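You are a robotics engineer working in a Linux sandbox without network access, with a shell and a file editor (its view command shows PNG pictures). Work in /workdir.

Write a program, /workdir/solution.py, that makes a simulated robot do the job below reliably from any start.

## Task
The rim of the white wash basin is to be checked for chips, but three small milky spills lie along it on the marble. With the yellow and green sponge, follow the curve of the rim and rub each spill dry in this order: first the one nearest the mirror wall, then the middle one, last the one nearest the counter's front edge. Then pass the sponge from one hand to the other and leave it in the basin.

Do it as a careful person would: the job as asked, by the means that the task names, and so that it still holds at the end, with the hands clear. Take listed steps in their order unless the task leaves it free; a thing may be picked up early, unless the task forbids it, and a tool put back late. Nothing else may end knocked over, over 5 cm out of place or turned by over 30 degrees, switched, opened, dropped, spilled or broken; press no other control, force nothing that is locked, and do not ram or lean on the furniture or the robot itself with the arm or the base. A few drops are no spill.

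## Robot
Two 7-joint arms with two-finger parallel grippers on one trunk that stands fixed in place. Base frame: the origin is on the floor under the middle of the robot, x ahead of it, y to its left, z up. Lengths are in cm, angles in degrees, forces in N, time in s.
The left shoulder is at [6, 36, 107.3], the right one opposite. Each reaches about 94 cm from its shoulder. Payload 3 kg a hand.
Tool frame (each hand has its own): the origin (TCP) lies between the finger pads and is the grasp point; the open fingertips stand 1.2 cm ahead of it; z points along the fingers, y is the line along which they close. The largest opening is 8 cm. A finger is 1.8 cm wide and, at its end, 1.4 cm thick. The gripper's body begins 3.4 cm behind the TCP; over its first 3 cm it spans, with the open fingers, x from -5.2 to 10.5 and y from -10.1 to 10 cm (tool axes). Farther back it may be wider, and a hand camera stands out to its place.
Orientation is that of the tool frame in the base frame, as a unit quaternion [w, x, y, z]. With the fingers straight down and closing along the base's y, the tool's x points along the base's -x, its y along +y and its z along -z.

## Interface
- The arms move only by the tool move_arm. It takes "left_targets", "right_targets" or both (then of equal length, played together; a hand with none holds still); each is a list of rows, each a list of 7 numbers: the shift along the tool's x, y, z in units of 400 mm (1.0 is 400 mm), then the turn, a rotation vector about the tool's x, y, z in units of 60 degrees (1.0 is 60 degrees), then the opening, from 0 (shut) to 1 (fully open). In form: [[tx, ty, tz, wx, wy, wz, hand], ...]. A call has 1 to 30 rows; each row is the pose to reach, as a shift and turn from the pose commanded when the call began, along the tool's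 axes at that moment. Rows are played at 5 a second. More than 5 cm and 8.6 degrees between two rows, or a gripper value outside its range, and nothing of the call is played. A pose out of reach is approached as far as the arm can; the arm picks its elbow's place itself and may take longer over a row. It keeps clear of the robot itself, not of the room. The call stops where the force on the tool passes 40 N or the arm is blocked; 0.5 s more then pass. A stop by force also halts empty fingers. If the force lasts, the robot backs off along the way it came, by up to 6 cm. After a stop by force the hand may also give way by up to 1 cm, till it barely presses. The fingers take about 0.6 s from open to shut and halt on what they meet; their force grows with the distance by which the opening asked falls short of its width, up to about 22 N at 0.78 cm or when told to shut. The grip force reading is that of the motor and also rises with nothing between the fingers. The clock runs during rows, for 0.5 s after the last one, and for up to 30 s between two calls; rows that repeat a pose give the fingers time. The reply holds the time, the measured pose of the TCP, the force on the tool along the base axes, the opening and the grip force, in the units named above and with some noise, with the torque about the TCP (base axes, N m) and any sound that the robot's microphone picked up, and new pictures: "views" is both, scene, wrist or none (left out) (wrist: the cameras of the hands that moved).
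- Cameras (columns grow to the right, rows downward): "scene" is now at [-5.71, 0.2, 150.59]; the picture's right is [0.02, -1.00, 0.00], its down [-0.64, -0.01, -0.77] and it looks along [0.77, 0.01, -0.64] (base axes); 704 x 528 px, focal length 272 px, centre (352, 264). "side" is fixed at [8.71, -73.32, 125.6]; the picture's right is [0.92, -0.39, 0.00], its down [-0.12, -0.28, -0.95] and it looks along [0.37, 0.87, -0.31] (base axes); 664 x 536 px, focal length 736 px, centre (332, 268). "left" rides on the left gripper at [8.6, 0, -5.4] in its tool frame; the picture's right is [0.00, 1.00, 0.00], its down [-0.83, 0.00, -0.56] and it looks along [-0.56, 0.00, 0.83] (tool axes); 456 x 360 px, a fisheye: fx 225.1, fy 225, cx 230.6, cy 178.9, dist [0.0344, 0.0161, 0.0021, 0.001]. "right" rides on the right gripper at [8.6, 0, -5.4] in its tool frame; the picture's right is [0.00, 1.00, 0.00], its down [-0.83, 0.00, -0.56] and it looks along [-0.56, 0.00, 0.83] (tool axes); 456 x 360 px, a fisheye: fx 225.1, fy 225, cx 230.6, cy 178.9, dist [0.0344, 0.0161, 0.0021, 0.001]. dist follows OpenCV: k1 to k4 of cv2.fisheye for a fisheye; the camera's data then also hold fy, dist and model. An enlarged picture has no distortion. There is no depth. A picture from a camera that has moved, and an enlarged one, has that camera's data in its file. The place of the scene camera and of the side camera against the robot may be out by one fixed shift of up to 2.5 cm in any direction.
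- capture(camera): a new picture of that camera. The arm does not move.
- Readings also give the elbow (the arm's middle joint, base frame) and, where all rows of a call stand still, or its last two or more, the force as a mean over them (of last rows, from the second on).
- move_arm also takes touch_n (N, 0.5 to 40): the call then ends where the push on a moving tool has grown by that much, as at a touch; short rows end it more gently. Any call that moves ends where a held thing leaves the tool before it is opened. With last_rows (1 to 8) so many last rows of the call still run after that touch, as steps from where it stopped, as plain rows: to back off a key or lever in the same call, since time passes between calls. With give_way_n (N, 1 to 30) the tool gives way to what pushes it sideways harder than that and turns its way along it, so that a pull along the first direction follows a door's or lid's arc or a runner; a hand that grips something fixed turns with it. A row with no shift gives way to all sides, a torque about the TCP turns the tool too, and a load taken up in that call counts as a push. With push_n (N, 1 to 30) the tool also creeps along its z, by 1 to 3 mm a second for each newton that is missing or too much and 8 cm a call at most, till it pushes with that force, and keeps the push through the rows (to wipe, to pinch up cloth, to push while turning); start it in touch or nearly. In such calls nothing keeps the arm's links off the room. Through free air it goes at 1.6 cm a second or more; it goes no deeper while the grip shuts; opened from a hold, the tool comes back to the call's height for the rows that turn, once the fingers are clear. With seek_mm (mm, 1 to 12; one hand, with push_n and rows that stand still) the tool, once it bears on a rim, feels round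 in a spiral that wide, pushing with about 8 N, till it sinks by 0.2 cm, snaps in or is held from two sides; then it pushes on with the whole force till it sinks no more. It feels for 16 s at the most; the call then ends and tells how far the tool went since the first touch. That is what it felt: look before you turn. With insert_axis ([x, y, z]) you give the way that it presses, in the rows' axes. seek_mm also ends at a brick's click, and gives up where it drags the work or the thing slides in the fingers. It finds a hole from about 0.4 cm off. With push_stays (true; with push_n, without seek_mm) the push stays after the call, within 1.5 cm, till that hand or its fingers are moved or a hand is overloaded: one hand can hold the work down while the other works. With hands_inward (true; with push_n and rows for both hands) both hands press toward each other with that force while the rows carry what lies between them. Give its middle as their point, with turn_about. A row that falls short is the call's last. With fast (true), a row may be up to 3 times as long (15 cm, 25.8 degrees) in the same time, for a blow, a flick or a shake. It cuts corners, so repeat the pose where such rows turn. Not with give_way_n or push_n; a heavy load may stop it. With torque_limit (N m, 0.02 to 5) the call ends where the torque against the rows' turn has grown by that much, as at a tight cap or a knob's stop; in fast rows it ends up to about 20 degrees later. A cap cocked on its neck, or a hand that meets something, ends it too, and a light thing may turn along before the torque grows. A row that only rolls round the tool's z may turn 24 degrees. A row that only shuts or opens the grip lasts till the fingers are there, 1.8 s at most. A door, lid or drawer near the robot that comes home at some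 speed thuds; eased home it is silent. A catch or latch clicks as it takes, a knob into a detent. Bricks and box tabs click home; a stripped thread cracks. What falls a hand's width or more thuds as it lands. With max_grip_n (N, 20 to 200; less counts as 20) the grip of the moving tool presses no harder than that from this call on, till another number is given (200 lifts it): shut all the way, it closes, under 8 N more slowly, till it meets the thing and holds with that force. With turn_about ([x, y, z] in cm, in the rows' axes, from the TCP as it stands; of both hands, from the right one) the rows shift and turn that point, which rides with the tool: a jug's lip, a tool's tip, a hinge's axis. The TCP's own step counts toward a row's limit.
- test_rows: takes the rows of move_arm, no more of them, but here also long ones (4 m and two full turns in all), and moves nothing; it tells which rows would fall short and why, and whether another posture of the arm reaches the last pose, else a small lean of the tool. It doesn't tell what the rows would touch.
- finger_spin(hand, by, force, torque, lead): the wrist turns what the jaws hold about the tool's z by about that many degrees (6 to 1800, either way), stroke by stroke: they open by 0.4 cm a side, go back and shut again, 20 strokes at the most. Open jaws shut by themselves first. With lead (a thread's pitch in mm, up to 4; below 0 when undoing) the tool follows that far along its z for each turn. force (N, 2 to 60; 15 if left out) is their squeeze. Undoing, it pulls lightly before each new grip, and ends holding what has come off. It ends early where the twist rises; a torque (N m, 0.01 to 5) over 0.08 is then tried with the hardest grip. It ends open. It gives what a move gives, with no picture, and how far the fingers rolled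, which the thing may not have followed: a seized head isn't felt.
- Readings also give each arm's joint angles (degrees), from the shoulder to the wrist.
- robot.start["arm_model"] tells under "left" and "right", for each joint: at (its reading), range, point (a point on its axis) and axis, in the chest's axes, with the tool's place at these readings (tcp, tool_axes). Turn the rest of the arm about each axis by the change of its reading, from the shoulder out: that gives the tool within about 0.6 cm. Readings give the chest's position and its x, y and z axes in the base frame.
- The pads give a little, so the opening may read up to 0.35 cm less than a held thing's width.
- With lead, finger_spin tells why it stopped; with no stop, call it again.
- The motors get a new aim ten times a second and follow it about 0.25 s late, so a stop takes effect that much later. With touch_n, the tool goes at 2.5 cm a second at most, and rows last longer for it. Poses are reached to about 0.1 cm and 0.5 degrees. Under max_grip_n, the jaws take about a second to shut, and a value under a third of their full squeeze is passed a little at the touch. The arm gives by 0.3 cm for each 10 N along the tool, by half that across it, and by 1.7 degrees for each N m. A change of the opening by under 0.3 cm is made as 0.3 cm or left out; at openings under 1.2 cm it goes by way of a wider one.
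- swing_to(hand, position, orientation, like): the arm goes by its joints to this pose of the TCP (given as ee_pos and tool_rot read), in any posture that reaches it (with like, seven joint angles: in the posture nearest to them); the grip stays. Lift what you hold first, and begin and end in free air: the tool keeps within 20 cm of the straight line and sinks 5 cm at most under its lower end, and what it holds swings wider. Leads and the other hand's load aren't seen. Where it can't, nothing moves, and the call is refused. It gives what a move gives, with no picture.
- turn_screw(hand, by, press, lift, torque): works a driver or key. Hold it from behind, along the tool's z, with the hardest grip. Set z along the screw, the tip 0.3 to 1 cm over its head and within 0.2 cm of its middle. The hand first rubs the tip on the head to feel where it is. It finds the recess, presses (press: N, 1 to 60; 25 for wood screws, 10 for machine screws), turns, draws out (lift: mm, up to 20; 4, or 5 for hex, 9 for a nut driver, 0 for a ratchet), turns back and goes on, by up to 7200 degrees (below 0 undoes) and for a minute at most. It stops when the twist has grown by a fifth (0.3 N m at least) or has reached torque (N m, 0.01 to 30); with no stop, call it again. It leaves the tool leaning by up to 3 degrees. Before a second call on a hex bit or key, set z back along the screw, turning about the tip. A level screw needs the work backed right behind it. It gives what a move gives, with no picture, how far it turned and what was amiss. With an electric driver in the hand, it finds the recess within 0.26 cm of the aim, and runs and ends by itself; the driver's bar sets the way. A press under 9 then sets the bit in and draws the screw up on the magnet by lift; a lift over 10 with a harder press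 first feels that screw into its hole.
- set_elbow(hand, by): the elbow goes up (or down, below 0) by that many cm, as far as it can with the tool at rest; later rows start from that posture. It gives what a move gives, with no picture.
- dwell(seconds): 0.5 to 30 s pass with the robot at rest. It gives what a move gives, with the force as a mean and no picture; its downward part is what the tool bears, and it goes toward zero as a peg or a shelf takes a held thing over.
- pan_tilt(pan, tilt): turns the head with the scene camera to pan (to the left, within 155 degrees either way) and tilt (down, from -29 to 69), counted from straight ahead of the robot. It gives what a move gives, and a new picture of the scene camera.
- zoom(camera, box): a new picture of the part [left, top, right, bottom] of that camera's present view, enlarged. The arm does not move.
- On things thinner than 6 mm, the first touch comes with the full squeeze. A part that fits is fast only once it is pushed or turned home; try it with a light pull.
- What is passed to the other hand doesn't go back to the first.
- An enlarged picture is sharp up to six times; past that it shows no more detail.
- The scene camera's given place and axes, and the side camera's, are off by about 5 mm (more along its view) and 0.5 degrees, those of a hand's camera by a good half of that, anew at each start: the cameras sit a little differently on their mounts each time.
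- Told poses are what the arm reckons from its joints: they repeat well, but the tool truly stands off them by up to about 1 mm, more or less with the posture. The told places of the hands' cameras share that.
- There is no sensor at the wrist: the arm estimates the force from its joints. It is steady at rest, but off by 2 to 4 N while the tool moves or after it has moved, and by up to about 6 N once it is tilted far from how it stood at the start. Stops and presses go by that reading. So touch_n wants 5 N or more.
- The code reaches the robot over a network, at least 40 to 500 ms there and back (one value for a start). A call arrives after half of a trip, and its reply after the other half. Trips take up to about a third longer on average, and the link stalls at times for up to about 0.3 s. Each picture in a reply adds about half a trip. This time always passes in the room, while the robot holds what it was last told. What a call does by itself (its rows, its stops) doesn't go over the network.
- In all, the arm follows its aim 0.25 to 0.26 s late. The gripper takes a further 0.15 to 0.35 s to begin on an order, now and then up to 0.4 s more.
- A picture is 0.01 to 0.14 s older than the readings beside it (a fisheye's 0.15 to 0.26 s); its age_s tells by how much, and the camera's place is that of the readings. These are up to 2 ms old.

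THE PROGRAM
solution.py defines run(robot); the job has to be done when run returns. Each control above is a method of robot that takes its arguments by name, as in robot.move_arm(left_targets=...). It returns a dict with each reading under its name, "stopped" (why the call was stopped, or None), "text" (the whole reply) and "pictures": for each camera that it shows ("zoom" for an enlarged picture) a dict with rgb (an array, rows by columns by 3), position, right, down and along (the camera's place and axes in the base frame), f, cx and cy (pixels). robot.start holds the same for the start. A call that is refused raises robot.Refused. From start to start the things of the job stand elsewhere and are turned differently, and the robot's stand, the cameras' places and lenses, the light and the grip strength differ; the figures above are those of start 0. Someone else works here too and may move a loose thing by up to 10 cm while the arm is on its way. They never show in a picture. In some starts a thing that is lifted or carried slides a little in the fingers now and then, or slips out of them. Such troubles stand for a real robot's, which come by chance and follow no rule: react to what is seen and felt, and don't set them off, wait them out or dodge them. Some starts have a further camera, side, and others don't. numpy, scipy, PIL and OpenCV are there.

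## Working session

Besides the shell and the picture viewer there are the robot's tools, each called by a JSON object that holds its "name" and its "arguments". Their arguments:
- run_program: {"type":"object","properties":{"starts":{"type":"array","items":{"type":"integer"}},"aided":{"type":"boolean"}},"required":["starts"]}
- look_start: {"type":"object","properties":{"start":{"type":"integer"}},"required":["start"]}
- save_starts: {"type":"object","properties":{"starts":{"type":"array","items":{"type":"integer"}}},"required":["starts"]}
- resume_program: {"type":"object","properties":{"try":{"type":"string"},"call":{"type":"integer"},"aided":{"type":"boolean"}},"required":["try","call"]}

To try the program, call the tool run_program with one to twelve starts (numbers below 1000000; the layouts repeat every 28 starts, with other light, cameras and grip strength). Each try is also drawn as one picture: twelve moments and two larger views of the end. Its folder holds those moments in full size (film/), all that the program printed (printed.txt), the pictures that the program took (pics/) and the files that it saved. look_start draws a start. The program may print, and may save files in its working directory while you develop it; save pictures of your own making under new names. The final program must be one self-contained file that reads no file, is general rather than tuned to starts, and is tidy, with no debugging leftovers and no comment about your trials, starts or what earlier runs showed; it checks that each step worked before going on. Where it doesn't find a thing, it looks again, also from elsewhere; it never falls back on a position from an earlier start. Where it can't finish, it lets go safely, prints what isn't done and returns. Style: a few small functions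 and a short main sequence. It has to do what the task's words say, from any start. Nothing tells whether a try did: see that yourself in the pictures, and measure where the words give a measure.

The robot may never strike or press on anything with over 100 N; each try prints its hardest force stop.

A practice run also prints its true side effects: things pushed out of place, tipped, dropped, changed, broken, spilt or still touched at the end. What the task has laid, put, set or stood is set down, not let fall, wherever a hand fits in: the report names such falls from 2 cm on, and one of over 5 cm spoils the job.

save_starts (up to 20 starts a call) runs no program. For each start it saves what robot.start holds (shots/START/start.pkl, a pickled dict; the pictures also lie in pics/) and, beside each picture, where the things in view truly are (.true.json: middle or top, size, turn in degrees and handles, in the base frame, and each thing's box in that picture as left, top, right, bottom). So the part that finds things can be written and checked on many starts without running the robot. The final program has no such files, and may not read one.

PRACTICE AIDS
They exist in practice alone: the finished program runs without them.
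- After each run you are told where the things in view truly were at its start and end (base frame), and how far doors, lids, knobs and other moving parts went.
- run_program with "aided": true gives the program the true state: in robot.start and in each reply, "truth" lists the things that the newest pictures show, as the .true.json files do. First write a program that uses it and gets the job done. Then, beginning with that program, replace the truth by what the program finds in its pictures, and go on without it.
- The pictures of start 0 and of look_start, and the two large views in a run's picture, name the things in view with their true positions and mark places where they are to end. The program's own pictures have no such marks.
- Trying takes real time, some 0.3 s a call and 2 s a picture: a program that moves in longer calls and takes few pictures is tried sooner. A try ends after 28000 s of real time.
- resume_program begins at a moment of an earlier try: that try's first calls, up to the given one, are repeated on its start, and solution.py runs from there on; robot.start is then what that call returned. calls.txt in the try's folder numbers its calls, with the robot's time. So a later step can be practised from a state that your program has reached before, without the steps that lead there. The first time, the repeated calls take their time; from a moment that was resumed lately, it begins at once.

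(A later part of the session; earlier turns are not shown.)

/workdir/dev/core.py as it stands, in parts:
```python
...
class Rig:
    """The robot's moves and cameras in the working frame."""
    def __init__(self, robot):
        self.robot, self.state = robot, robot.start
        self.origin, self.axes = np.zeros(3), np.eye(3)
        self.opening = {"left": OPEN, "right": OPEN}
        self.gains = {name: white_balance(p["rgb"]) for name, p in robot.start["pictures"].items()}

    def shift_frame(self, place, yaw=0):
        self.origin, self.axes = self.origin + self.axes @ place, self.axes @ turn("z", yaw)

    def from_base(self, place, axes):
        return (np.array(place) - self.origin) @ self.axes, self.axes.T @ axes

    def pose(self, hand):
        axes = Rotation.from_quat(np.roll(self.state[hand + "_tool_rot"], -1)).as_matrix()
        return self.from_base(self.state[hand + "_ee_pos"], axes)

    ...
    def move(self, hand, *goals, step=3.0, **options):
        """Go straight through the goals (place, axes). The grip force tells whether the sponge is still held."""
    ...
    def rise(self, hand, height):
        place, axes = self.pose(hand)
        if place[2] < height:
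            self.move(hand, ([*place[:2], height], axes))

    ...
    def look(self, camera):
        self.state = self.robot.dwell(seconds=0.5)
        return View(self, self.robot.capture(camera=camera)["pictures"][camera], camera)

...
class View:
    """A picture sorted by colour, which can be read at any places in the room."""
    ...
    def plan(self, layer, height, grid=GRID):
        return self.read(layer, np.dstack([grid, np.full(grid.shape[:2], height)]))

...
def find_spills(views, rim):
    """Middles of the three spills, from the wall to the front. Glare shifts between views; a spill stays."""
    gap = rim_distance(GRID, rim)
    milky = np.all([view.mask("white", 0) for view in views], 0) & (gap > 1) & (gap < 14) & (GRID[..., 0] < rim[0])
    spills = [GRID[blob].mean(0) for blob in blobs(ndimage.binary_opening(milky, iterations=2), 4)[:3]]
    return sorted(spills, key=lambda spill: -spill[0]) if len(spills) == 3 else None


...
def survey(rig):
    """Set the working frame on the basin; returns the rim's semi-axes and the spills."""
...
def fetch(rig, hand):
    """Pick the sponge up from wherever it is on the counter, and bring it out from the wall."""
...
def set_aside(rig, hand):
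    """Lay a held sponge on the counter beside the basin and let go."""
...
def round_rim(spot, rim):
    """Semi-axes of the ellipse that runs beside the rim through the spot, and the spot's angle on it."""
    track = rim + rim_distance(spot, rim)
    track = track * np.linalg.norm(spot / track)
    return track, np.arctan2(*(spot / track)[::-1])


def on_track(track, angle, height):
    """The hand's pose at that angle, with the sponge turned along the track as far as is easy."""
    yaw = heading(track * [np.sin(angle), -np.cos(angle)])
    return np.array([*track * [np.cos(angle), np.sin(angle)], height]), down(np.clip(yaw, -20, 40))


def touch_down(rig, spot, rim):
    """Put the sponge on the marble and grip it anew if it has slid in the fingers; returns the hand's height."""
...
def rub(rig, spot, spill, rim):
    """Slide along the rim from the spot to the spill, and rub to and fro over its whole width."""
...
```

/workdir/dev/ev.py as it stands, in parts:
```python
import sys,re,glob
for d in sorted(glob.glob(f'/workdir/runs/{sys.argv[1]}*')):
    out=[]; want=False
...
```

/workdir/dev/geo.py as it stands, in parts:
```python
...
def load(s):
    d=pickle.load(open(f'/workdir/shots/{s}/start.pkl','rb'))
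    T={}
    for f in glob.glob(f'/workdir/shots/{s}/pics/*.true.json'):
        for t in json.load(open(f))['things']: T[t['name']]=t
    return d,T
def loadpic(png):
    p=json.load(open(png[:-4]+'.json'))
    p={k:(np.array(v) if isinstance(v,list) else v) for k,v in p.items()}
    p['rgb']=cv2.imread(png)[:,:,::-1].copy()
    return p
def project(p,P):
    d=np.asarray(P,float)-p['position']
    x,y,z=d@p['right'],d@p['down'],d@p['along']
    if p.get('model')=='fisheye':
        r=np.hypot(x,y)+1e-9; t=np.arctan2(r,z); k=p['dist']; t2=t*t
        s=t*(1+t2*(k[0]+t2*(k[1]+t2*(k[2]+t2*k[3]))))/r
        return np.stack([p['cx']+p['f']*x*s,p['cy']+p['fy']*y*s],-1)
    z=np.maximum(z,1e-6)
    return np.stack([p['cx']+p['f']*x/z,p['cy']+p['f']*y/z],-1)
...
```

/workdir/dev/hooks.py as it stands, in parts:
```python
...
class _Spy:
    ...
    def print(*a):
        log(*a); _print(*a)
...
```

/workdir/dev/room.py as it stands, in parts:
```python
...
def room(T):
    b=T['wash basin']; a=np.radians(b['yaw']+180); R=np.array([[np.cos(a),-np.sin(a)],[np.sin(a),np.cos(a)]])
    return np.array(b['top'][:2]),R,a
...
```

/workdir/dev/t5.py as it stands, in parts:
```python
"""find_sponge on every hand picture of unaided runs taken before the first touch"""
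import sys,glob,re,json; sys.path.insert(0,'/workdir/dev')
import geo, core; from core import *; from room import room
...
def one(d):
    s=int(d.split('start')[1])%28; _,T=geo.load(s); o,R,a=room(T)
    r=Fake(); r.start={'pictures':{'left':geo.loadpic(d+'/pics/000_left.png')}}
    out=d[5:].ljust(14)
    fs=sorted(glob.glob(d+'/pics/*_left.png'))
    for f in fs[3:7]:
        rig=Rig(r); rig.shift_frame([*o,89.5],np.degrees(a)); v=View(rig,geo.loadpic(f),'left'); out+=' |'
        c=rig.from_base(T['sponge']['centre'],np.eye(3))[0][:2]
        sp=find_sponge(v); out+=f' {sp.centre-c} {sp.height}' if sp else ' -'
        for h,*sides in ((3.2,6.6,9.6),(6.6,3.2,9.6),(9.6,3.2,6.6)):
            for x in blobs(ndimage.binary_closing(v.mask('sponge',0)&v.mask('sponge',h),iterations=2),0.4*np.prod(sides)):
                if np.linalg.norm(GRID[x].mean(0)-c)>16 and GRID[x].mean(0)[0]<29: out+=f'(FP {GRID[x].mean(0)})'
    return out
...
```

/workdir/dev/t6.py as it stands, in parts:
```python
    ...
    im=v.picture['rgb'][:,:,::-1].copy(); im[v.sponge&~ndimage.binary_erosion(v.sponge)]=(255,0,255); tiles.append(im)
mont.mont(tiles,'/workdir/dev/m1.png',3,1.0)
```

{"name": "run_program", "arguments": {"starts": [3001,3002,3004,3006,3011,3013,3018,3022,3023,3028]}}

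```text
start 3001: the program ran to its end; ended at 155 s after 86 calls; force stops 0; side effects: none; picture: runs/019_start3001/film.png
truly, at the start (base frame, cm): sponge middle [27.5, 53.5, 91.1]; wash basin top [62.2, 24.7, 73.8], turned -135.0 degrees; hair gel tube middle [38.8, 76.1, 101.5], turned -90.0 degrees; herb tonic bottle middle [44.0, 77.2, 97.9], turned -65.0 degrees; ribbed rinse cup middle [62.4, 64.1, 95.8], turned -135.0 degrees; deodorant stick middle [33.3, 81.8, 98.5], turned -65.0 degrees; body foam can middle [39.8, 82.2, 100.3], turned -65.0 degrees; hair wax tin middle [57.2, 70.6, 92.3], turned -75.0 degrees; lace pattern basket middle [35.9, 84.3, 95.9], turned -142.0 degrees; basin hot tap middle [73.8, 47.2, 95.9], turned to 0.0 degrees (shut 0.0, open 180.0); mouthwash bottle middle [34.7, 87.8, 100.1], turned -55.0 degrees
truly, at the end (base frame, cm): sponge middle [57.7, 28.8, 75.4]; wash basin top [62.2, 24.7, 73.8], turned -135.0 degrees; hair gel tube middle [38.8, 76.1, 101.5], turned -90.0 degrees; deodorant stick middle [33.3, 81.8, 98.5], turned -65.0 degrees; body foam can middle [39.8, 82.2, 100.3], turned -65.0 degrees; lamp lead middle [38.3, 87.8, 138.1]; herb tonic bottle middle [44.0, 77.2, 97.9], turned -65.0 degrees; mouthwash bottle middle [34.7, 87.8, 100.1], turned -55.0 degrees; dental floss card middle [29.1, 86.8, 96.8], turned -50.0 degrees; lace pattern basket middle [35.9, 84.3, 95.9], turned -142.0 degrees; deodorant can middle [31.2, 93.6, 97.1], turned -55.0 degrees; lamp lead middle [37.4, 85.4, 154.2]
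truly, parts that move: basin hot tap turns from 0 (shut) to 180 (open) degrees: 0 at the start, 0 to 0 on the way, 0 at the end; basin plug rod slides from 0 (shut) to 20 (open) mm: -0 at the start, -0 to -0 on the way, -0 at the end; basin plug slides from 0 (shut) to 8 (open) mm: 8 at the start, 8 to 8 on the way, 8 at the end; basin cold tap turns from 0 (shut) to 180 (open) degrees: 0 at the start, 0 to 0 on the way, 0 at the end

start 3002: the program ran to its end; ended at 170 s after 98 calls; force stops 0; side effects: none; picture: runs/019_start3002/film.png
truly, at the start (base frame, cm): sponge middle [69.4, 19.4, 91.1]; wash basin top [61.5, -21.5, 73.8], turned 180.0 degrees; basin plug rod middle [85.4, -24.3, 95.8], slid to -0.0 (shut 0.0, open 2.0); basin cold tap middle [84.7, -34.2, 95.9], turned to 0.0 degrees (shut 0.0, open 180.0); basin hot tap middle [85.5, -13.8, 95.9], turned to 0.0 degrees (shut 0.0, open 180.0); soap pump middle [87.5, -45.3, 110.3], slid to -0.0 (shut 0.0, open 1.3); door lever middle [32.6, 59.5, 110.0], turned to -0.0 degrees (shut 0.0, open 35.0); green basin cloth middle [90.8, -21.7, 90.5], its own corners [[91.1, -14.8, 89.6], [90.9, -28.1, 89.6], [88.0, -28.9, 91.2], [87.3, -15.6, 91.0]], 34% lying open; liquid soap bottle middle [87.9, -45.6, 98.7], turned -125.0 degrees; basin plug middle [61.5, -21.5, 74.8], slid to 0.8 (shut 0.0, open 0.8); hair gel tube middle [81.2, 31.4, 101.5], turned -135.0 degrees; deodorant stick middle [81.4, 39.3, 98.5], turned -110.0 degrees
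truly, at the end (base frame, cm): sponge middle [61.2, -14.5, 75.4]; wash basin top [61.5, -21.5, 73.8], turned 180.0 degrees; hair gel tube middle [81.2, 31.4, 101.5], turned -135.0 degrees; deodorant stick middle [81.4, 39.3, 98.5], turned -110.0 degrees; body foam can middle [86.3, 35.0, 100.3], turned -110.0 degrees; herb tonic bottle middle [85.7, 28.5, 97.9], turned -110.0 degrees; mouthwash bottle middle [86.6, 42.5, 100.1], turned -100.0 degrees; dental floss card middle [82.0, 45.8, 96.8], turned -95.0 degrees; lace pattern basket middle [85.0, 39.2, 95.9], turned 173.0 degrees; door lever middle [32.6, 59.5, 110.0], turned to -0.0 degrees (shut 0.0, open 35.0); deodorant can middle [88.3, 49.1, 97.1], turned -100.0 degrees
truly, parts that move: basin plug rod slides from 0 (shut) to 20 (open) mm: -0 at the start, -0 to -0 on the way, -0 at the end; basin cold tap turns from 0 (shut) to 180 (open) degrees: 0 at the start, 0 to 0 on the way, 0 at the end; basin hot tap turns from 0 (shut) to 180 (open) degrees: 0 at the start, 0 to 0 on the way, 0 at the end; soap pump slides from 0 (shut) to 13 (open) mm: -0 at the start, -0 to -0 on the way, -0 at the end; door lever turns from 0 (shut) to 35 (open) degrees: -0 at the start, -0 to -0 on the way, -0 at the end; basin plug slides from 0 (shut) to 8 (open) mm: 8 at the start, 8 to 8 on the way, 8 at the end

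start 3004: the program ran to its end; ended at 200 s after 99 calls; force stops 0; side effects: none; picture: runs/019_start3004/film.png
truly, at the start (base frame, cm): sponge middle [63.6, 17.8, 91.1]; wash basin top [56.5, -21.5, 73.8], turned -180.0 degrees; basin plug rod middle [80.4, -24.3, 95.8], slid to -0.0 (shut 0.0, open 2.0); basin cold tap middle [79.7, -34.2, 95.9], turned to 0.0 degrees (shut 0.0, open 180.0); soap pump middle [82.5, -45.2, 110.3], slid to -0.0 (shut 0.0, open 1.3); basin hot tap middle [80.5, -13.8, 95.9], turned to 0.0 degrees (shut 0.0, open 180.0); hair gel tube middle [76.2, 31.4, 101.5], turned -135.0 degrees; liquid soap bottle middle [82.9, -45.6, 98.7], turned -125.0 degrees; green basin cloth middle [85.8, -21.7, 90.5], its own corners [[86.1, -14.8, 89.6], [85.9, -28.1, 89.6], [83.0, -28.9, 91.2], [82.4, -15.5, 91.0]], 34% lying open; herb tonic bottle middle [80.7, 28.5, 97.9], turned -110.0 degrees; deodorant stick middle [76.4, 39.3, 98.5], turned -110.0 degrees; body foam can middle [81.3, 35.0, 100.3], turned -110.0 degrees; basin plug middle [56.5, -21.5, 74.8], slid to 0.8 (shut 0.0, open 0.8); ribbed rinse cup middle [84.4, 6.2, 95.8], turned -180.0 degrees; hair wax tin middle [85.4, 14.5, 92.3], turned -120.0 degrees; lace pattern basket middle [80.0, 39.2, 95.9], turned 173.0 degrees
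truly, at the end (base frame, cm): sponge middle [56.1, -15.3, 75.4]; wash basin top [56.5, -21.5, 73.8], turned -180.0 degrees; hair gel tube middle [76.2, 31.4, 101.5], turned -135.0 degrees; deodorant stick middle [76.4, 39.3, 98.5], turned -110.0 degrees; body foam can middle [81.3, 35.0, 100.3], turned -110.0 degrees; lamp lead middle [84.2, 40.0, 138.1]; herb tonic bottle middle [80.7, 28.5, 97.9], turned -110.0 degrees; mouthwash bottle middle [81.6, 42.5, 100.1], turned -100.0 degrees; dental floss card middle [76.9, 45.8, 96.8], turned -95.0 degrees; lace pattern basket middle [80.0, 39.2, 95.9], turned 173.0 degrees; door lever middle [27.6, 59.5, 110.0], turned to -0.0 degrees (shut 0.0, open 35.0); deodorant can middle [83.2, 49.2, 97.1], turned -100.0 degrees; lamp lead middle [83.8, 37.0, 154.4]
truly, parts that move: basin plug rod slides from 0 (shut) to 20 (open) mm: -0 at the start, -0 to -0 on the way, -0 at the end; basin cold tap turns from 0 (shut) to 180 (open) degrees: 0 at the start, 0 to 0 on the way, 0 at the end; soap pump slides from 0 (shut) to 13 (open) mm: -0 at the start, -0 to -0 on the way, -0 at the end; basin hot tap turns from 0 (shut) to 180 (open) degrees: 0 at the start, 0 to 0 on the way, 0 at the end; basin plug slides from 0 (shut) to 8 (open) mm: 8 at the start, 8 to 8 on the way, 8 at the end; door lever turns from 0 (shut) to 35 (open) degrees: -0 at the start, -0 to -0 on the way, -0 at the end

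start 3006: the program ran to its end; ended at 193 s after 100 calls; force stops 0; side effects: none; picture: runs/019_start3006/film.png
truly, at the start (base frame, cm): sponge middle [62.7, 21.0, 91.1]; wash basin top [56.5, -26.5, 73.8], turned -180.0 degrees; hair gel tube middle [76.2, 26.4, 101.5], turned -135.0 degrees; deodorant stick middle [76.4, 34.3, 98.5], turned -110.0 degrees; basin hot tap middle [80.5, -18.8, 95.9], turned to 0.0 degrees (shut 0.0, open 180.0); body foam can middle [81.3, 30.0, 100.3], turned -110.0 degrees; herb tonic bottle middle [80.7, 23.5, 97.9], turned -110.0 degrees; basin plug rod middle [80.4, -29.3, 95.8], slid to -0.0 (shut 0.0, open 2.0); basin plug middle [56.5, -26.5, 74.8], slid to 0.8 (shut 0.0, open 0.8); lace pattern basket middle [80.0, 34.2, 95.9], turned 173.0 degrees; dental floss card middle [76.9, 40.8, 96.8], turned -95.0 degrees; mouthwash bottle middle [81.6, 37.5, 100.1], turned -100.0 degrees; door lever middle [27.6, 54.5, 110.0], turned to -0.0 degrees (shut 0.0, open 35.0); basin cold tap middle [79.7, -39.2, 95.9], turned to 0.0 degrees (shut 0.0, open 180.0); green basin cloth middle [85.8, -26.7, 90.5], its own corners [[86.1, -19.8, 89.6], [85.9, -33.1, 89.6], [83.0, -33.9, 91.2], [82.4, -20.5, 91.0]], 34% lying open; deodorant can middle [83.2, 44.2, 97.1], turned -100.0 degrees
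truly, at the end (base frame, cm): sponge middle [56.5, -20.6, 75.4]; wash basin top [56.5, -26.5, 73.8], turned -180.0 degrees; hair gel tube middle [76.2, 26.4, 101.5], turned -135.0 degrees; deodorant stick middle [76.4, 34.3, 98.5], turned -110.0 degrees; body foam can middle [81.3, 30.0, 100.3], turned -110.0 degrees; herb tonic bottle middle [80.7, 23.5, 97.9], turned -110.0 degrees; mouthwash bottle middle [81.6, 37.5, 100.1], turned -100.0 degrees; dental floss card middle [76.9, 40.8, 96.8], turned -95.0 degrees; lace pattern basket middle [80.0, 34.2, 95.9], turned 173.0 degrees; door lever middle [27.6, 54.5, 110.0], turned to -0.0 degrees (shut 0.0, open 35.0); deodorant can middle [83.2, 44.2, 97.1], turned -100.0 degrees; lamp lead middle [83.8, 32.0, 154.4]
truly, parts that move: basin hot tap turns from 0 (shut) to 180 (open) degrees: 0 at the start, 0 to 0 on the way, 0 at the end; basin plug rod slides from 0 (shut) to 20 (open) mm: -0 at the start, -0 to -0 on the way, -0 at the end; basin plug slides from 0 (shut) to 8 (open) mm: 8 at the start, 8 to 8 on the way, 8 at the end; door lever turns from 0 (shut) to 35 (open) degrees: -0 at the start, -0 to -0 on the way, -0 at the end; basin cold tap turns from 0 (shut) to 180 (open) degrees: 0 at the start, 0 to 0 on the way, 0 at the end; soap pump slides from 0 (shut) to 13 (open) mm: -0 at the start, -0 to -0 on the way, -0 at the end

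start 3011: the program ran to its end; ended at 166 s after 96 calls; force stops 0; side effects: none; picture: runs/019_start3011/film.png
truly, at the start (base frame, cm): sponge middle [63.4, 18.6, 91.1]; wash basin top [56.5, -21.5, 73.8], turned 180.0 degrees; hair gel tube middle [76.2, 31.4, 101.5], turned -135.0 degrees; body foam can middle [81.3, 35.0, 100.3], turned -110.0 degrees; deodorant stick middle [76.4, 39.3, 98.5], turned -110.0 degrees; herb tonic bottle middle [80.7, 28.5, 97.9], turned -110.0 degrees; mouthwash bottle middle [81.6, 42.5, 100.1], turned -100.0 degrees; lace pattern basket middle [80.0, 39.2, 95.9], turned 173.0 degrees; dental floss card middle [77.0, 45.8, 96.8], turned -95.0 degrees; hair wax tin middle [85.4, 14.5, 92.3], turned -120.0 degrees; deodorant can middle [83.3, 49.1, 97.1], turned -100.0 degrees; ribbed rinse cup middle [84.4, 6.2, 95.8], turned 180.0 degrees; basin hot tap middle [80.5, -13.8, 95.9], turned to 0.0 degrees (shut 0.0, open 180.0); basin plug rod middle [80.4, -24.3, 95.8], slid to -0.0 (shut 0.0, open 2.0); basin cold tap middle [79.7, -34.2, 95.9], turned to 0.0 degrees (shut 0.0, open 180.0); soap pump middle [82.5, -45.3, 110.3], slid to -0.0 (shut 0.0, open 1.3)
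truly, at the end (base frame, cm): sponge middle [56.4, -14.9, 75.4]; wash basin top [56.5, -21.5, 73.8], turned 180.0 degrees; hair gel tube middle [76.2, 31.4, 101.5], turned -135.0 degrees; deodorant stick middle [76.4, 39.3, 98.5], turned -110.0 degrees; body foam can middle [81.3, 35.0, 100.3], turned -110.0 degrees; herb tonic bottle middle [80.7, 28.5, 97.9], turned -110.0 degrees; mouthwash bottle middle [81.6, 42.5, 100.1], turned -100.0 degrees; dental floss card middle [77.0, 45.8, 96.8], turned -95.0 degrees; lace pattern basket middle [80.0, 39.2, 95.9], turned 173.0 degrees; door lever middle [27.6, 59.5, 110.0], turned to -0.0 degrees (shut 0.0, open 35.0); deodorant can middle [83.3, 49.1, 97.1], turned -100.0 degrees
truly, parts that move: basin hot tap turns from 0 (shut) to 180 (open) degrees: 0 at the start, 0 to 0 on the way, 0 at the end; basin plug rod slides from 0 (shut) to 20 (open) mm: -0 at the start, -0 to -0 on the way, -0 at the end; basin cold tap turns from 0 (shut) to 180 (open) degrees: 0 at the start, 0 to 0 on the way, 0 at the end; soap pump slides from 0 (shut) to 13 (open) mm: -0 at the start, -0 to -0 on the way, -0 at the end; door lever turns from 0 (shut) to 35 (open) degrees: -0 at the start, -0 to -0 on the way, -0 at the end; basin plug slides from 0 (shut) to 8 (open) mm: 8 at the start, 8 to 8 on the way, 8 at the end

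start 3013: the program ran to its end; ended at 148 s after 86 calls; force stops 0; side effects: none; picture: runs/019_start3013/film.png
truly, at the start (base frame, cm): sponge middle [47.2, 22.2, 91.1]; wash basin top [51.5, -21.5, 73.8], turned 180.0 degrees; hair gel tube middle [71.2, 31.4, 101.5], turned -135.0 degrees; deodorant stick middle [71.4, 39.3, 98.5], turned -110.0 degrees; body foam can middle [76.3, 35.0, 100.3], turned -110.0 degrees; herb tonic bottle middle [75.7, 28.5, 97.9], turned -110.0 degrees; basin plug rod middle [75.4, -24.3, 95.8], slid to -0.0 (shut 0.0, open 2.0); basin hot tap middle [75.5, -13.8, 95.9], turned to 0.0 degrees (shut 0.0, open 180.0); basin cold tap middle [74.7, -34.2, 95.9], turned to 0.0 degrees (shut 0.0, open 180.0); mouthwash bottle middle [76.6, 42.5, 100.1], turned -100.0 degrees; soap pump middle [77.5, -45.2, 110.3], slid to -0.0 (shut 0.0, open 1.3); lace pattern basket middle [75.0, 39.2, 95.9], turned 173.0 degrees; dental floss card middle [72.0, 45.8, 96.8], turned -95.0 degrees; deodorant can middle [78.3, 49.1, 97.1], turned -100.0 degrees; green basin cloth middle [80.8, -21.7, 90.5], its own corners [[81.1, -14.8, 89.6], [80.9, -28.1, 89.6], [78.0, -28.9, 91.2], [77.3, -15.6, 91.0]], 34% lying open; liquid soap bottle middle [77.9, -45.6, 98.7], turned -125.0 degrees
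truly, at the end (base frame, cm): sponge middle [51.1, -15.0, 75.4]; wash basin top [51.5, -21.5, 73.8], turned 180.0 degrees; hair gel tube middle [71.2, 31.4, 101.5], turned -135.0 degrees; deodorant stick middle [71.4, 39.3, 98.5], turned -110.0 degrees; body foam can middle [76.3, 35.0, 100.3], turned -110.0 degrees; lamp lead middle [79.2, 40.0, 138.1]; herb tonic bottle middle [75.7, 28.5, 97.9], turned -110.0 degrees; mouthwash bottle middle [76.6, 42.5, 100.1], turned -100.0 degrees; dental floss card middle [72.0, 45.8, 96.8], turned -95.0 degrees; lace pattern basket middle [75.0, 39.2, 95.9], turned 173.0 degrees; door lever middle [22.6, 59.5, 110.0], turned to -0.0 degrees (shut 0.0, open 35.0); deodorant can middle [78.3, 49.1, 97.1], turned -100.0 degrees; lamp lead middle [76.9, 38.9, 154.2]; lamp lead middle [78.8, 36.9, 154.4]
truly, parts that move: basin plug rod slides from 0 (shut) to 20 (open) mm: -0 at the start, -0 to -0 on the way, -0 at the end; basin hot tap turns from 0 (shut) to 180 (open) degrees: 0 at the start, 0 to 0 on the way, 0 at the end; basin cold tap turns from 0 (shut) to 180 (open) degrees: 0 at the start, 0 to 0 on the way, 0 at the end; soap pump slides from 0 (shut) to 13 (open) mm: -0 at the start, -0 to -0 on the way, -0 at the end; door lever turns from 0 (shut) to 35 (open) degrees: -0 at the start, -0 to -0 on the way, -0 at the end; basin plug slides from 0 (shut) to 8 (open) mm: 8 at the start, 8 to 8 on the way, 8 at the end

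start 3018: the program ran to its end; ended at 154 s after 89 calls; force stops 0; side effects: none; picture: runs/019_start3018/film.png
truly, at the start (base frame, cm): sponge middle [51.4, 19.0, 91.1]; wash basin top [61.5, -26.5, 73.8], turned 180.0 degrees; basin plug middle [61.5, -26.5, 74.8], slid to 0.8 (shut 0.0, open 0.8); hair gel tube middle [81.2, 26.4, 101.5], turned -135.0 degrees; basin plug rod middle [85.4, -29.3, 95.8], slid to -0.0 (shut 0.0, open 2.0); basin hot tap middle [85.5, -18.8, 95.9], turned to 0.0 degrees (shut 0.0, open 180.0); door lever middle [32.6, 54.5, 110.0], turned to -0.0 degrees (shut 0.0, open 35.0); basin cold tap middle [84.7, -39.2, 95.9], turned to 0.0 degrees (shut 0.0, open 180.0); deodorant stick middle [81.4, 34.3, 98.5], turned -110.0 degrees; herb tonic bottle middle [85.7, 23.5, 97.9], turned -110.0 degrees; body foam can middle [86.3, 30.0, 100.3], turned -110.0 degrees; soap pump middle [87.5, -50.3, 110.3], slid to -0.0 (shut 0.0, open 1.3)
truly, at the end (base frame, cm): sponge middle [61.3, -20.4, 75.4]; wash basin top [61.5, -26.5, 73.8], turned 180.0 degrees; hair gel tube middle [81.2, 26.4, 101.5], turned -135.0 degrees; deodorant stick middle [81.4, 34.3, 98.5], turned -110.0 degrees; body foam can middle [86.3, 30.0, 100.3], turned -110.0 degrees; herb tonic bottle middle [85.7, 23.5, 97.9], turned -110.0 degrees; mouthwash bottle middle [86.6, 37.5, 100.1], turned -100.0 degrees; dental floss card middle [82.0, 40.8, 96.8], turned -95.0 degrees; lace pattern basket middle [85.0, 34.2, 95.9], turned 173.0 degrees; door lever middle [32.6, 54.5, 110.0], turned to -0.0 degrees (shut 0.0, open 35.0); deodorant can middle [88.3, 44.1, 97.1], turned -100.0 degrees
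truly, parts that move: basin plug slides from 0 (shut) to 8 (open) mm: 8 at the start, 8 to 8 on the way, 8 at the end; basin plug rod slides from 0 (shut) to 20 (open) mm: -0 at the start, -0 to -0 on the way, -0 at the end; basin hot tap turns from 0 (shut) to 180 (open) degrees: 0 at the start, 0 to 0 on the way, 0 at the end; door lever turns from 0 (shut) to 35 (open) degrees: -0 at the start, -0 to -0 on the way, -0 at the end; basin cold tap turns from 0 (shut) to 180 (open) degrees: 0 at the start, 0 to 0 on the way, 0 at the end; soap pump slides from 0 (shut) to 13 (open) mm: -0 at the start, -0 to -0 on the way, -0 at the end

start 3022: the program ran to its end; ended at 167 s after 96 calls; force stops 0; side effects: none; picture: runs/019_start3022/film.png
truly, at the start (base frame, cm): sponge middle [62.8, 21.7, 91.1]; wash basin top [56.5, -26.5, 73.8], turned 180.0 degrees; hair gel tube middle [76.2, 26.4, 101.5], turned -135.0 degrees; deodorant stick middle [76.4, 34.3, 98.5], turned -110.0 degrees; body foam can middle [81.3, 30.0, 100.3], turned -110.0 degrees; herb tonic bottle middle [80.7, 23.5, 97.9], turned -110.0 degrees; mouthwash bottle middle [81.6, 37.5, 100.1], turned -100.0 degrees; lace pattern basket middle [80.0, 34.2, 95.9], turned 173.0 degrees; dental floss card middle [77.0, 40.8, 96.8], turned -95.0 degrees; deodorant can middle [83.3, 44.1, 97.1], turned -100.0 degrees; basin hot tap middle [80.5, -18.8, 95.9], turned to 0.0 degrees (shut 0.0, open 180.0); hair wax tin middle [85.4, 9.5, 92.3], turned -120.0 degrees; door lever middle [27.6, 54.5, 110.0], turned to -0.0 degrees (shut 0.0, open 35.0); basin plug rod middle [80.4, -29.3, 95.8], slid to -0.0 (shut 0.0, open 2.0); ribbed rinse cup middle [84.4, 1.2,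 95.8], turned 180.0 degrees; basin plug middle [56.5, -26.5, 74.8], slid to 0.8 (shut 0.0, open 0.8)
truly, at the end (base frame, cm): sponge middle [56.2, -20.8, 75.4]; wash basin top [56.5, -26.5, 73.8], turned 180.0 degrees; hair gel tube middle [76.2, 26.4, 101.5], turned -135.0 degrees; deodorant stick middle [76.4, 34.3, 98.5], turned -110.0 degrees; body foam can middle [81.3, 30.0, 100.3], turned -110.0 degrees; herb tonic bottle middle [80.7, 23.5, 97.9], turned -110.0 degrees; mouthwash bottle middle [81.6, 37.5, 100.1], turned -100.0 degrees; lace pattern basket middle [80.0, 34.2, 95.9], turned 173.0 degrees; dental floss card middle [77.0, 40.8, 96.8], turned -95.0 degrees; door lever middle [27.6, 54.5, 110.0], turned to -0.0 degrees (shut 0.0, open 35.0); deodorant can middle [83.3, 44.1, 97.1], turned -100.0 degrees
truly, parts that move: basin hot tap turns from 0 (shut) to 180 (open) degrees: 0 at the start, 0 to 0 on the way, 0 at the end; door lever turns from 0 (shut) to 35 (open) degrees: -0 at the start, -0 to -0 on the way, -0 at the end; basin plug rod slides from 0 (shut) to 20 (open) mm: -0 at the start, -0 to -0 on the way, -0 at the end; basin plug slides from 0 (shut) to 8 (open) mm: 8 at the start, 8 to 8 on the way, 8 at the end; basin cold tap turns from 0 (shut) to 180 (open) degrees: 0 at the start, 0 to 0 on the way, 0 at the end

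start 3023: the program ran to its end; ended at 169 s after 86 calls; force stops 0; side effects: none; picture: runs/019_start3023/film.png
truly, at the start (base frame, cm): sponge middle [64.3, 12.6, 91.1]; wash basin top [56.5, -26.5, 73.8], turned -180.0 degrees; hair gel tube middle [76.2, 26.4, 101.5], turned -135.0 degrees; herb tonic bottle middle [80.7, 23.5, 97.9], turned -110.0 degrees; deodorant stick middle [76.4, 34.3, 98.5], turned -110.0 degrees; body foam can middle [81.3, 30.0, 100.3], turned -110.0 degrees; basin plug rod middle [80.4, -29.3, 95.8], slid to -0.0 (shut 0.0, open 2.0); basin cold tap middle [79.7, -39.2, 95.9], turned to 0.0 degrees (shut 0.0, open 180.0); lace pattern basket middle [80.0, 34.2, 95.9], turned 173.0 degrees; mouthwash bottle middle [81.6, 37.5, 100.1], turned -100.0 degrees; basin hot tap middle [80.5, -18.8, 95.9], turned to 0.0 degrees (shut 0.0, open 180.0); dental floss card middle [76.9, 40.8, 96.8], turned -95.0 degrees; hair wax tin middle [85.4, 9.5, 92.3], turned -120.0 degrees; ribbed rinse cup middle [84.4, 1.2, 95.8], turned -180.0 degrees; lamp lead middle [84.2, 35.0, 138.1]; liquid soap bottle middle [82.9, -50.6, 98.7], turned -125.0 degrees
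truly, at the end (base frame, cm): sponge middle [56.4, -20.5, 75.4]; wash basin top [56.5, -26.5, 73.8], turned -180.0 degrees; hair gel tube middle [76.2, 26.4, 101.5], turned -135.0 degrees; deodorant stick middle [76.4, 34.3, 98.5], turned -110.0 degrees; body foam can middle [81.3, 30.0, 100.3], turned -110.0 degrees; herb tonic bottle middle [80.7, 23.5, 97.9], turned -110.0 degrees; mouthwash bottle middle [81.6, 37.5, 100.1], turned -100.0 degrees; dental floss card middle [76.9, 40.8, 96.8], turned -95.0 degrees; lace pattern basket middle [80.0, 34.2, 95.9], turned 173.0 degrees; door lever middle [27.6, 54.5, 110.0], turned to -0.0 degrees (shut 0.0, open 35.0); deodorant can middle [83.2, 44.2, 97.1], turned -100.0 degrees
truly, parts that move: basin plug rod slides from 0 (shut) to 20 (open) mm: -0 at the start, -0 to -0 on the way, -0 at the end; basin cold tap turns from 0 (shut) to 180 (open) degrees: 0 at the start, 0 to 0 on the way, 0 at the end; basin hot tap turns from 0 (shut) to 180 (open) degrees: 0 at the start, 0 to 0 on the way, 0 at the end; soap pump slides from 0 (shut) to 13 (open) mm: -0 at the start, -0 to -0 on the way, -0 at the end; door lever turns from 0 (shut) to 35 (open) degrees: -0 at the start, -0 to -0 on the way, -0 at the end; basin plug slides from 0 (shut) to 8 (open) mm: 8 at the start, 8 to 8 on the way, 8 at the end

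start 3028: the program ran to its end; ended at 167 s after 96 calls; force stops 0; side effects: none; picture: runs/019_start3028/film.png
truly, at the start (base frame, cm): sponge middle [64.5, 16.7, 91.1]; wash basin top [56.5, -26.5, 73.8], turned 180.0 degrees; basin hot tap middle [80.5, -18.8, 95.9], turned to 0.0 degrees (shut 0.0, open 180.0); basin plug rod middle [80.4, -29.3, 95.8], slid to -0.0 (shut 0.0, open 2.0); hair gel tube middle [76.2, 26.4, 101.5], turned -135.0 degrees; basin cold tap middle [79.7, -39.2, 95.9], turned to 0.0 degrees (shut 0.0, open 180.0); deodorant stick middle [76.4, 34.3, 98.5], turned -110.0 degrees; herb tonic bottle middle [80.7, 23.5, 97.9], turned -110.0 degrees; body foam can middle [81.3, 30.0, 100.3], turned -110.0 degrees; green basin cloth middle [85.8, -26.7, 90.5], its own corners [[86.1, -19.8, 89.6], [85.9, -33.1, 89.6], [83.0, -33.9, 91.2], [82.3, -20.6, 91.0]], 34% lying open; soap pump middle [82.5, -50.3, 110.3], slid to -0.0 (shut 0.0, open 1.3); lace pattern basket middle [80.0, 34.2, 95.9], turned 173.0 degrees; dental floss card middle [77.0, 40.8, 96.8], turned -95.0 degrees; mouthwash bottle middle [81.6, 37.5, 100.1], turned -100.0 degrees; basin plug middle [56.5, -26.5, 74.8], slid to 0.8 (shut 0.0, open 0.8); ribbed rinse cup middle [84.4, 1.2, 95.8], turned 180.0 degrees
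truly, at the end (base frame, cm): sponge middle [56.2, -20.5, 75.4]; wash basin top [56.5, -26.5, 73.8], turned 180.0 degrees; hair gel tube middle [76.2, 26.4, 101.5], turned -135.0 degrees; deodorant stick middle [76.4, 34.3, 98.5], turned -110.0 degrees; body foam can middle [81.3, 30.0, 100.3], turned -110.0 degrees; herb tonic bottle middle [80.7, 23.5, 97.9], turned -110.0 degrees; mouthwash bottle middle [81.6, 37.5, 100.1], turned -100.0 degrees; dental floss card middle [77.0, 40.8, 96.8], turned -95.0 degrees; lace pattern basket middle [80.0, 34.2, 95.9], turned 173.0 degrees; door lever middle [27.6, 54.5, 110.0], turned to -0.0 degrees (shut 0.0, open 35.0); deodorant can middle [83.3, 44.1, 97.1], turned -100.0 degrees
truly, parts that move: basin hot tap turns from 0 (shut) to 180 (open) degrees: 0 at the start, 0 to 0 on the way, 0 at the end; basin plug rod slides from 0 (shut) to 20 (open) mm: -0 at the start, -0 to -0 on the way, -0 at the end; basin cold tap turns from 0 (shut) to 180 (open) degrees: 0 at the start, 0 to 0 on the way, 0 at the end; soap pump slides from 0 (shut) to 13 (open) mm: -0 at the start, -0 to -0 on the way, -0 at the end; basin plug slides from 0 (shut) to 8 (open) mm: 8 at the start, 8 to 8 on the way, 8 at the end; door lever turns from 0 (shut) to 35 (open) degrees: -0 at the start, -0 to -0 on the way, -0 at the end
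```

```bash
cd /workdir && cat > dev/dry.py <<'EOF'
"""rectified plan of the spill area: before (lookout) and each close look after rubbing"""
import sys,glob; sys.path.insert(0,'/workdir/dev')
import geo, core; from core import *; from room import room
class Fake: pass
rows=[]
for d in sorted(glob.glob(f'/workdir/runs/{sys.argv[1]}*'))[int(sys.argv[2]):int(sys.argv[3])]:
    s=int(d.split('start')[1])%28; _,T=geo.load(s); o,R,a=room(T)
    r=Fake(); r.start={'pictures':{'left':geo.loadpic(d+'/pics/000_left.png')}}
    rig=Rig(r); rig.shift_frame([*o,89.5],np.degrees(a))
    fs=sorted(glob.glob(d+'/pics/*_left.png')); V=[View(rig,geo.loadpic(f),'left') for f in fs]
    cam=[rig.from_base(v.picture['position'],np.eye(3))[0] for v in V]
    sp=find_spills([V[3],V[4]],np.array([16.7,21.5])) or find_spills([V[4],V[5]],np.array([16.7,21.5]))
    after=[(v,c) for v,c in zip(V,cam) if 15.5<c[2]<17.0][-5:]
    def crop(v,c):
        g=np.stack(np.meshgrid(np.arange(7,-7,-0.07)+c[0],np.arange(7,-7,-0.07)+c[1],indexing='ij'),-1)
        out=[]
        for k in range(3):
            v.tmp=v.picture['rgb'][...,k]; out.append(v.plan('tmp',0,g))
        return np.dstack(out[::-1]).clip(0,255).astype(np.uint8)
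    tiles=[]
    for c in sp:
        v=min(after,key=lambda vc:np.linalg.norm(vc[1][:2]-c+[2.6,0]))[0]
        tiles+=[crop(V[4],c),crop(v,c)]
    im=np.hstack(tiles); cv2.putText(im,d[-4:]+f' looks {len(after)}',(3,16),0,.55,(0,255,0),2); rows.append(im)
cv2.imwrite('/workdir/dev/m1.png',np.vstack(rows))
EOF
python dev/dry.py 019 0 5; cp dev/m1.png dev/m2.png; python dev/dry.py 019 5 10; cat runs/019*/printed.txt | head
```

```text
(no output)
```

View /workdir/dev/m2.png

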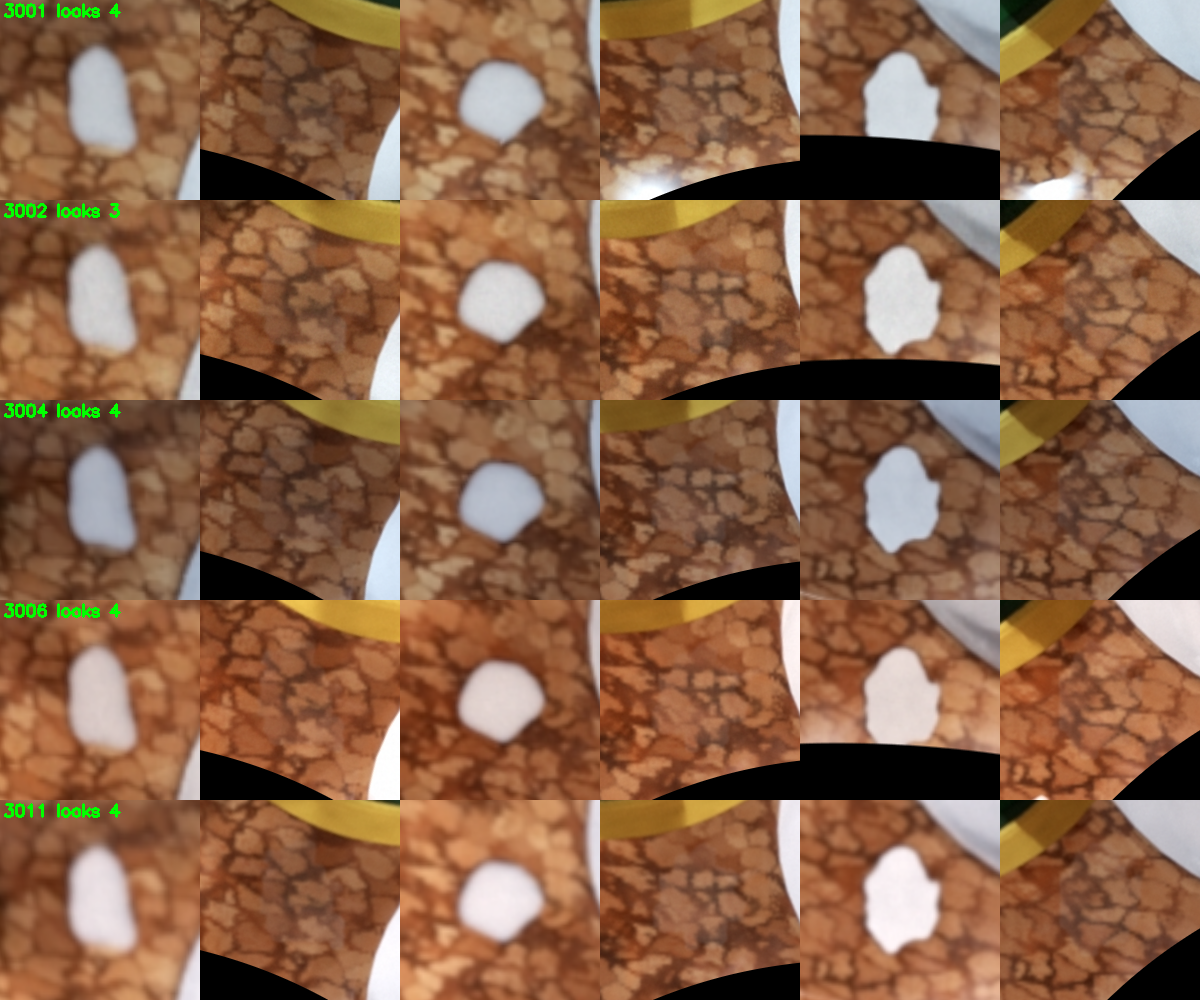

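View /workdir/dev/m1.png

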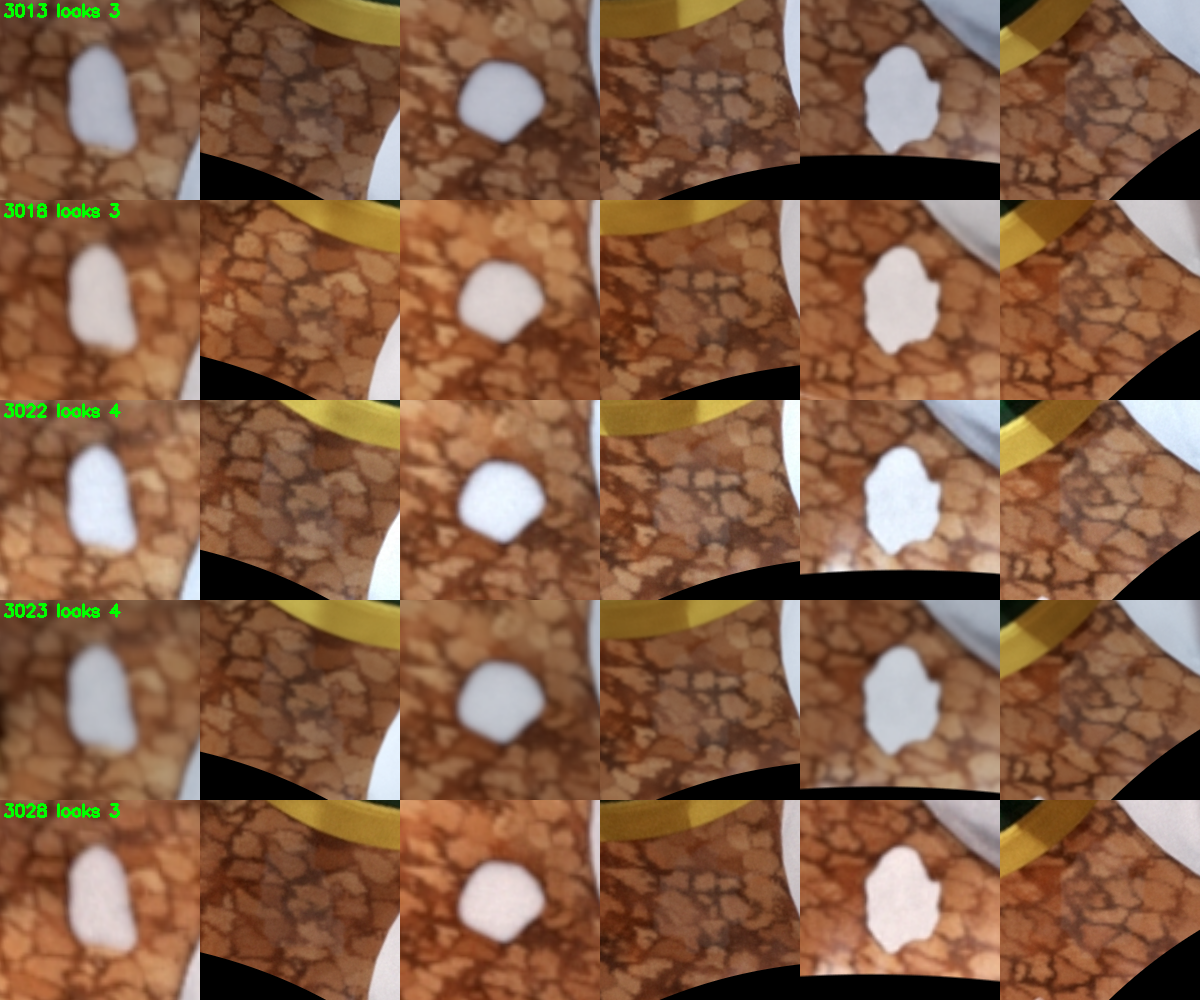

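```bash
cd /workdir && cp dev/core.py dev/core_v3.py && cat > dev/exp_rub.py <<'EOF'


def _shot(rig, spill, rim, tag):
    place, axes = on_track(*round_rim(spill, rim), 11)
    rig.rise("left", 6)
    rig.move("left", (place + axes @ [-6, 0, 0], axes))
    v = rig.look("left")
    g = np.stack(np.meshgrid(np.arange(7, -7, -0.05) + spill[0], np.arange(7, -7, -0.05) + spill[1], indexing="ij"), -1)
    out = []
    for k in range(3):
        v.tmp = v.picture["rgb"][..., k]
        out.append(v.plan("tmp", 0, g))
    np.save(tag + ".npy", np.dstack(out))
    print(tag, rig.state["time_s"])


def _rub(rig, spill, rim, strokes, push):
    touch_down(rig, spill, rim)
    track, angle = round_rim(spill, rim)
    middle, axes = on_track(track, angle, rig.pose("left")[0][2])
    pts = [on_track(track + outward, angle + along / track.mean(), middle[2])[0] for outward, along in strokes]
    rig.move("left", *[(place, axes) for place in [*pts, middle]], step=1.3, push_n=push)


def run(robot):
    rig = Rig(robot)
    rim, spills = survey(rig)
    fetch(rig, "left")
    s = spills[0]
    _shot(rig, s, rim, "a0")
    for k in range(1, 4):
        rub(rig, s, s, rim)
        _shot(rig, s, rim, f"a{k}")
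    _rub(rig, s, rim, [(o, a) for o in (0, 1.2, -1.2, 0) for a in (-3.5, 3.5)] * 2, 12)
    _shot(rig, s, rim, "a4")
    robot.dwell(seconds=30); robot.dwell(seconds=30)
    _shot(rig, s, rim, "a5")
    s = spills[1]
    _shot(rig, s, rim, "b0")
    for k in range(1, 8):
        _rub(rig, s, rim, [(0, 1.5 * (-1) ** k)], 6)
        _shot(rig, s, rim, f"b{k}")
    _shot(rig, spills[0], rim, "a6")
    set_aside(rig, "left")
    rig.rise("left", 26)
EOF
cat dev/core.py dev/exp_rub.py > solution.py
```

```text
(no output)
```

{"name": "run_program", "arguments": {"starts": [3013], "aided": true}}

```text
start 3013: the program crashed; ended at 108 s after 68 calls; force stops 1, the hardest at 40 N; side effects: sponge is still touched; picture: runs/020_start3013/film.png
truly, at the start (base frame, cm): sponge middle [47.2, 22.2, 91.1]; wash basin top [51.5, -21.5, 73.8], turned 180.0 degrees; hair gel tube middle [71.2, 31.4, 101.5], turned -135.0 degrees; deodorant stick middle [71.4, 39.3, 98.5], turned -110.0 degrees; body foam can middle [76.3, 35.0, 100.3], turned -110.0 degrees; herb tonic bottle middle [75.7, 28.5, 97.9], turned -110.0 degrees; basin plug rod middle [75.4, -24.3, 95.8], slid to -0.0 (shut 0.0, open 2.0); basin hot tap middle [75.5, -13.8, 95.9], turned to 0.0 degrees (shut 0.0, open 180.0); basin cold tap middle [74.7, -34.2, 95.9], turned to 0.0 degrees (shut 0.0, open 180.0); mouthwash bottle middle [76.6, 42.5, 100.1], turned -100.0 degrees; soap pump middle [77.5, -45.2, 110.3], slid to -0.0 (shut 0.0, open 1.3); lace pattern basket middle [75.0, 39.2, 95.9], turned 173.0 degrees; dental floss card middle [72.0, 45.8, 96.8], turned -95.0 degrees; deodorant can middle [78.3, 49.1, 97.1], turned -100.0 degrees; green basin cloth middle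 [80.8, -21.7, 90.5], its own corners [[81.1, -14.8, 89.6], [80.9, -28.1, 89.6], [78.0, -28.9, 91.2], [77.3, -15.6, 91.0]], 34% lying open; liquid soap bottle middle [77.9, -45.6, 98.7], turned -125.0 degrees
truly, at the end (base frame, cm): sponge middle [58.1, 6.7, 91.1]; wash basin top [51.5, -21.5, 73.8], turned 180.0 degrees; ribbed rinse cup middle [79.4, 6.2, 95.8], turned 180.0 degrees; hair wax tin middle [80.4, 14.5, 92.3], turned -120.0 degrees; basin hot tap middle [75.5, -13.8, 95.9], turned to 0.0 degrees (shut 0.0, open 180.0); herb tonic bottle middle [75.7, 28.5, 97.9], turned -110.0 degrees; hair gel tube middle [71.2, 31.4, 101.5], turned -135.0 degrees; basin plug middle [51.5, -21.5, 74.8], slid to 0.8 (shut 0.0, open 0.8); body foam can middle [76.3, 35.0, 100.3], turned -110.0 degrees; deodorant stick middle [71.4, 39.3, 98.5], turned -110.0 degrees; basin plug rod middle [75.4, -24.3, 95.8], slid to -0.0 (shut 0.0, open 2.0); green basin cloth middle [80.8, -21.7, 90.5], its own corners [[81.1, -14.8, 89.6], [80.9, -28.1, 89.6], [78.0, -28.9, 91.2], [77.3, -15.6, 91.0]], 34% lying open; lace pattern basket middle [75.0, 39.2, 95.9], turned 173.0 degrees; soap pump middle [77.5, -45.2, 110.3], slid to -0.0 (shut 0.0, open 1.3); mouthwash bottle middle [76.6, 42.5, 100.1], turned -100.0 degrees; dental floss card middle [72.0, 45.8, 96.8], turned -95.0 degrees
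truly, parts that move: basin plug rod slides from 0 (shut) to 20 (open) mm: -0 at the start, -0 to -0 on the way, -0 at the end; basin hot tap turns from 0 (shut) to 180 (open) degrees: 0 at the start, 0 to 0 on the way, 0 at the end; basin cold tap turns from 0 (shut) to 180 (open) degrees: 0 at the start, 0 to 0 on the way, 0 at the end; soap pump slides from 0 (shut) to 13 (open) mm: -0 at the start, -0 to -0 on the way, -0 at the end; door lever turns from 0 (shut) to 35 (open) degrees: -0 at the start, -0 to -0 on the way, -0 at the end; basin plug slides from 0 (shut) to 8 (open) mm: 8 at the start, 8 to 8 on the way, 8 at the end
a0 50.1
a1 64.9
a2 79.4
a3 94.0
Traceback (most recent call last):
  File "solution.py", line 571, in run
    _rub(rig, s, rim, [(o, a) for o in (0, 1.2, -1.2, 0) for a in (-3.5, 3.5)] * 2, 12)
    ~~~~^^^^^^^^^^^^^^^^^^^^^^^^^^^^^^^^^^^^^^^^^^^^^^^^^^^^^^^^^^^^^^^^^^^^^^^^^^^^^^^
  File "solution.py", line 559, in _rub
    rig.move("left", *[(place, axes) for place in [*pts, middle]], step=1.3, push_n=push)
    ~~~~~~~~^^^^^^^^^^^^^^^^^^^^^^^^^^^^^^^^^^^^^^^^^^^^^^^^^^^^^^^^^^^^^^^^^^^^^^^^^^^^^
  File "solution.py", line 112, in move
    raise Trouble(f"the {hand} arm {stop}")
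<run_path>.Trouble: the left arm stopped in row 16 (left hand): the force on the tool passed its limit at 40 N (the readings are from after the stop); the commanded pose is now the measured one
```

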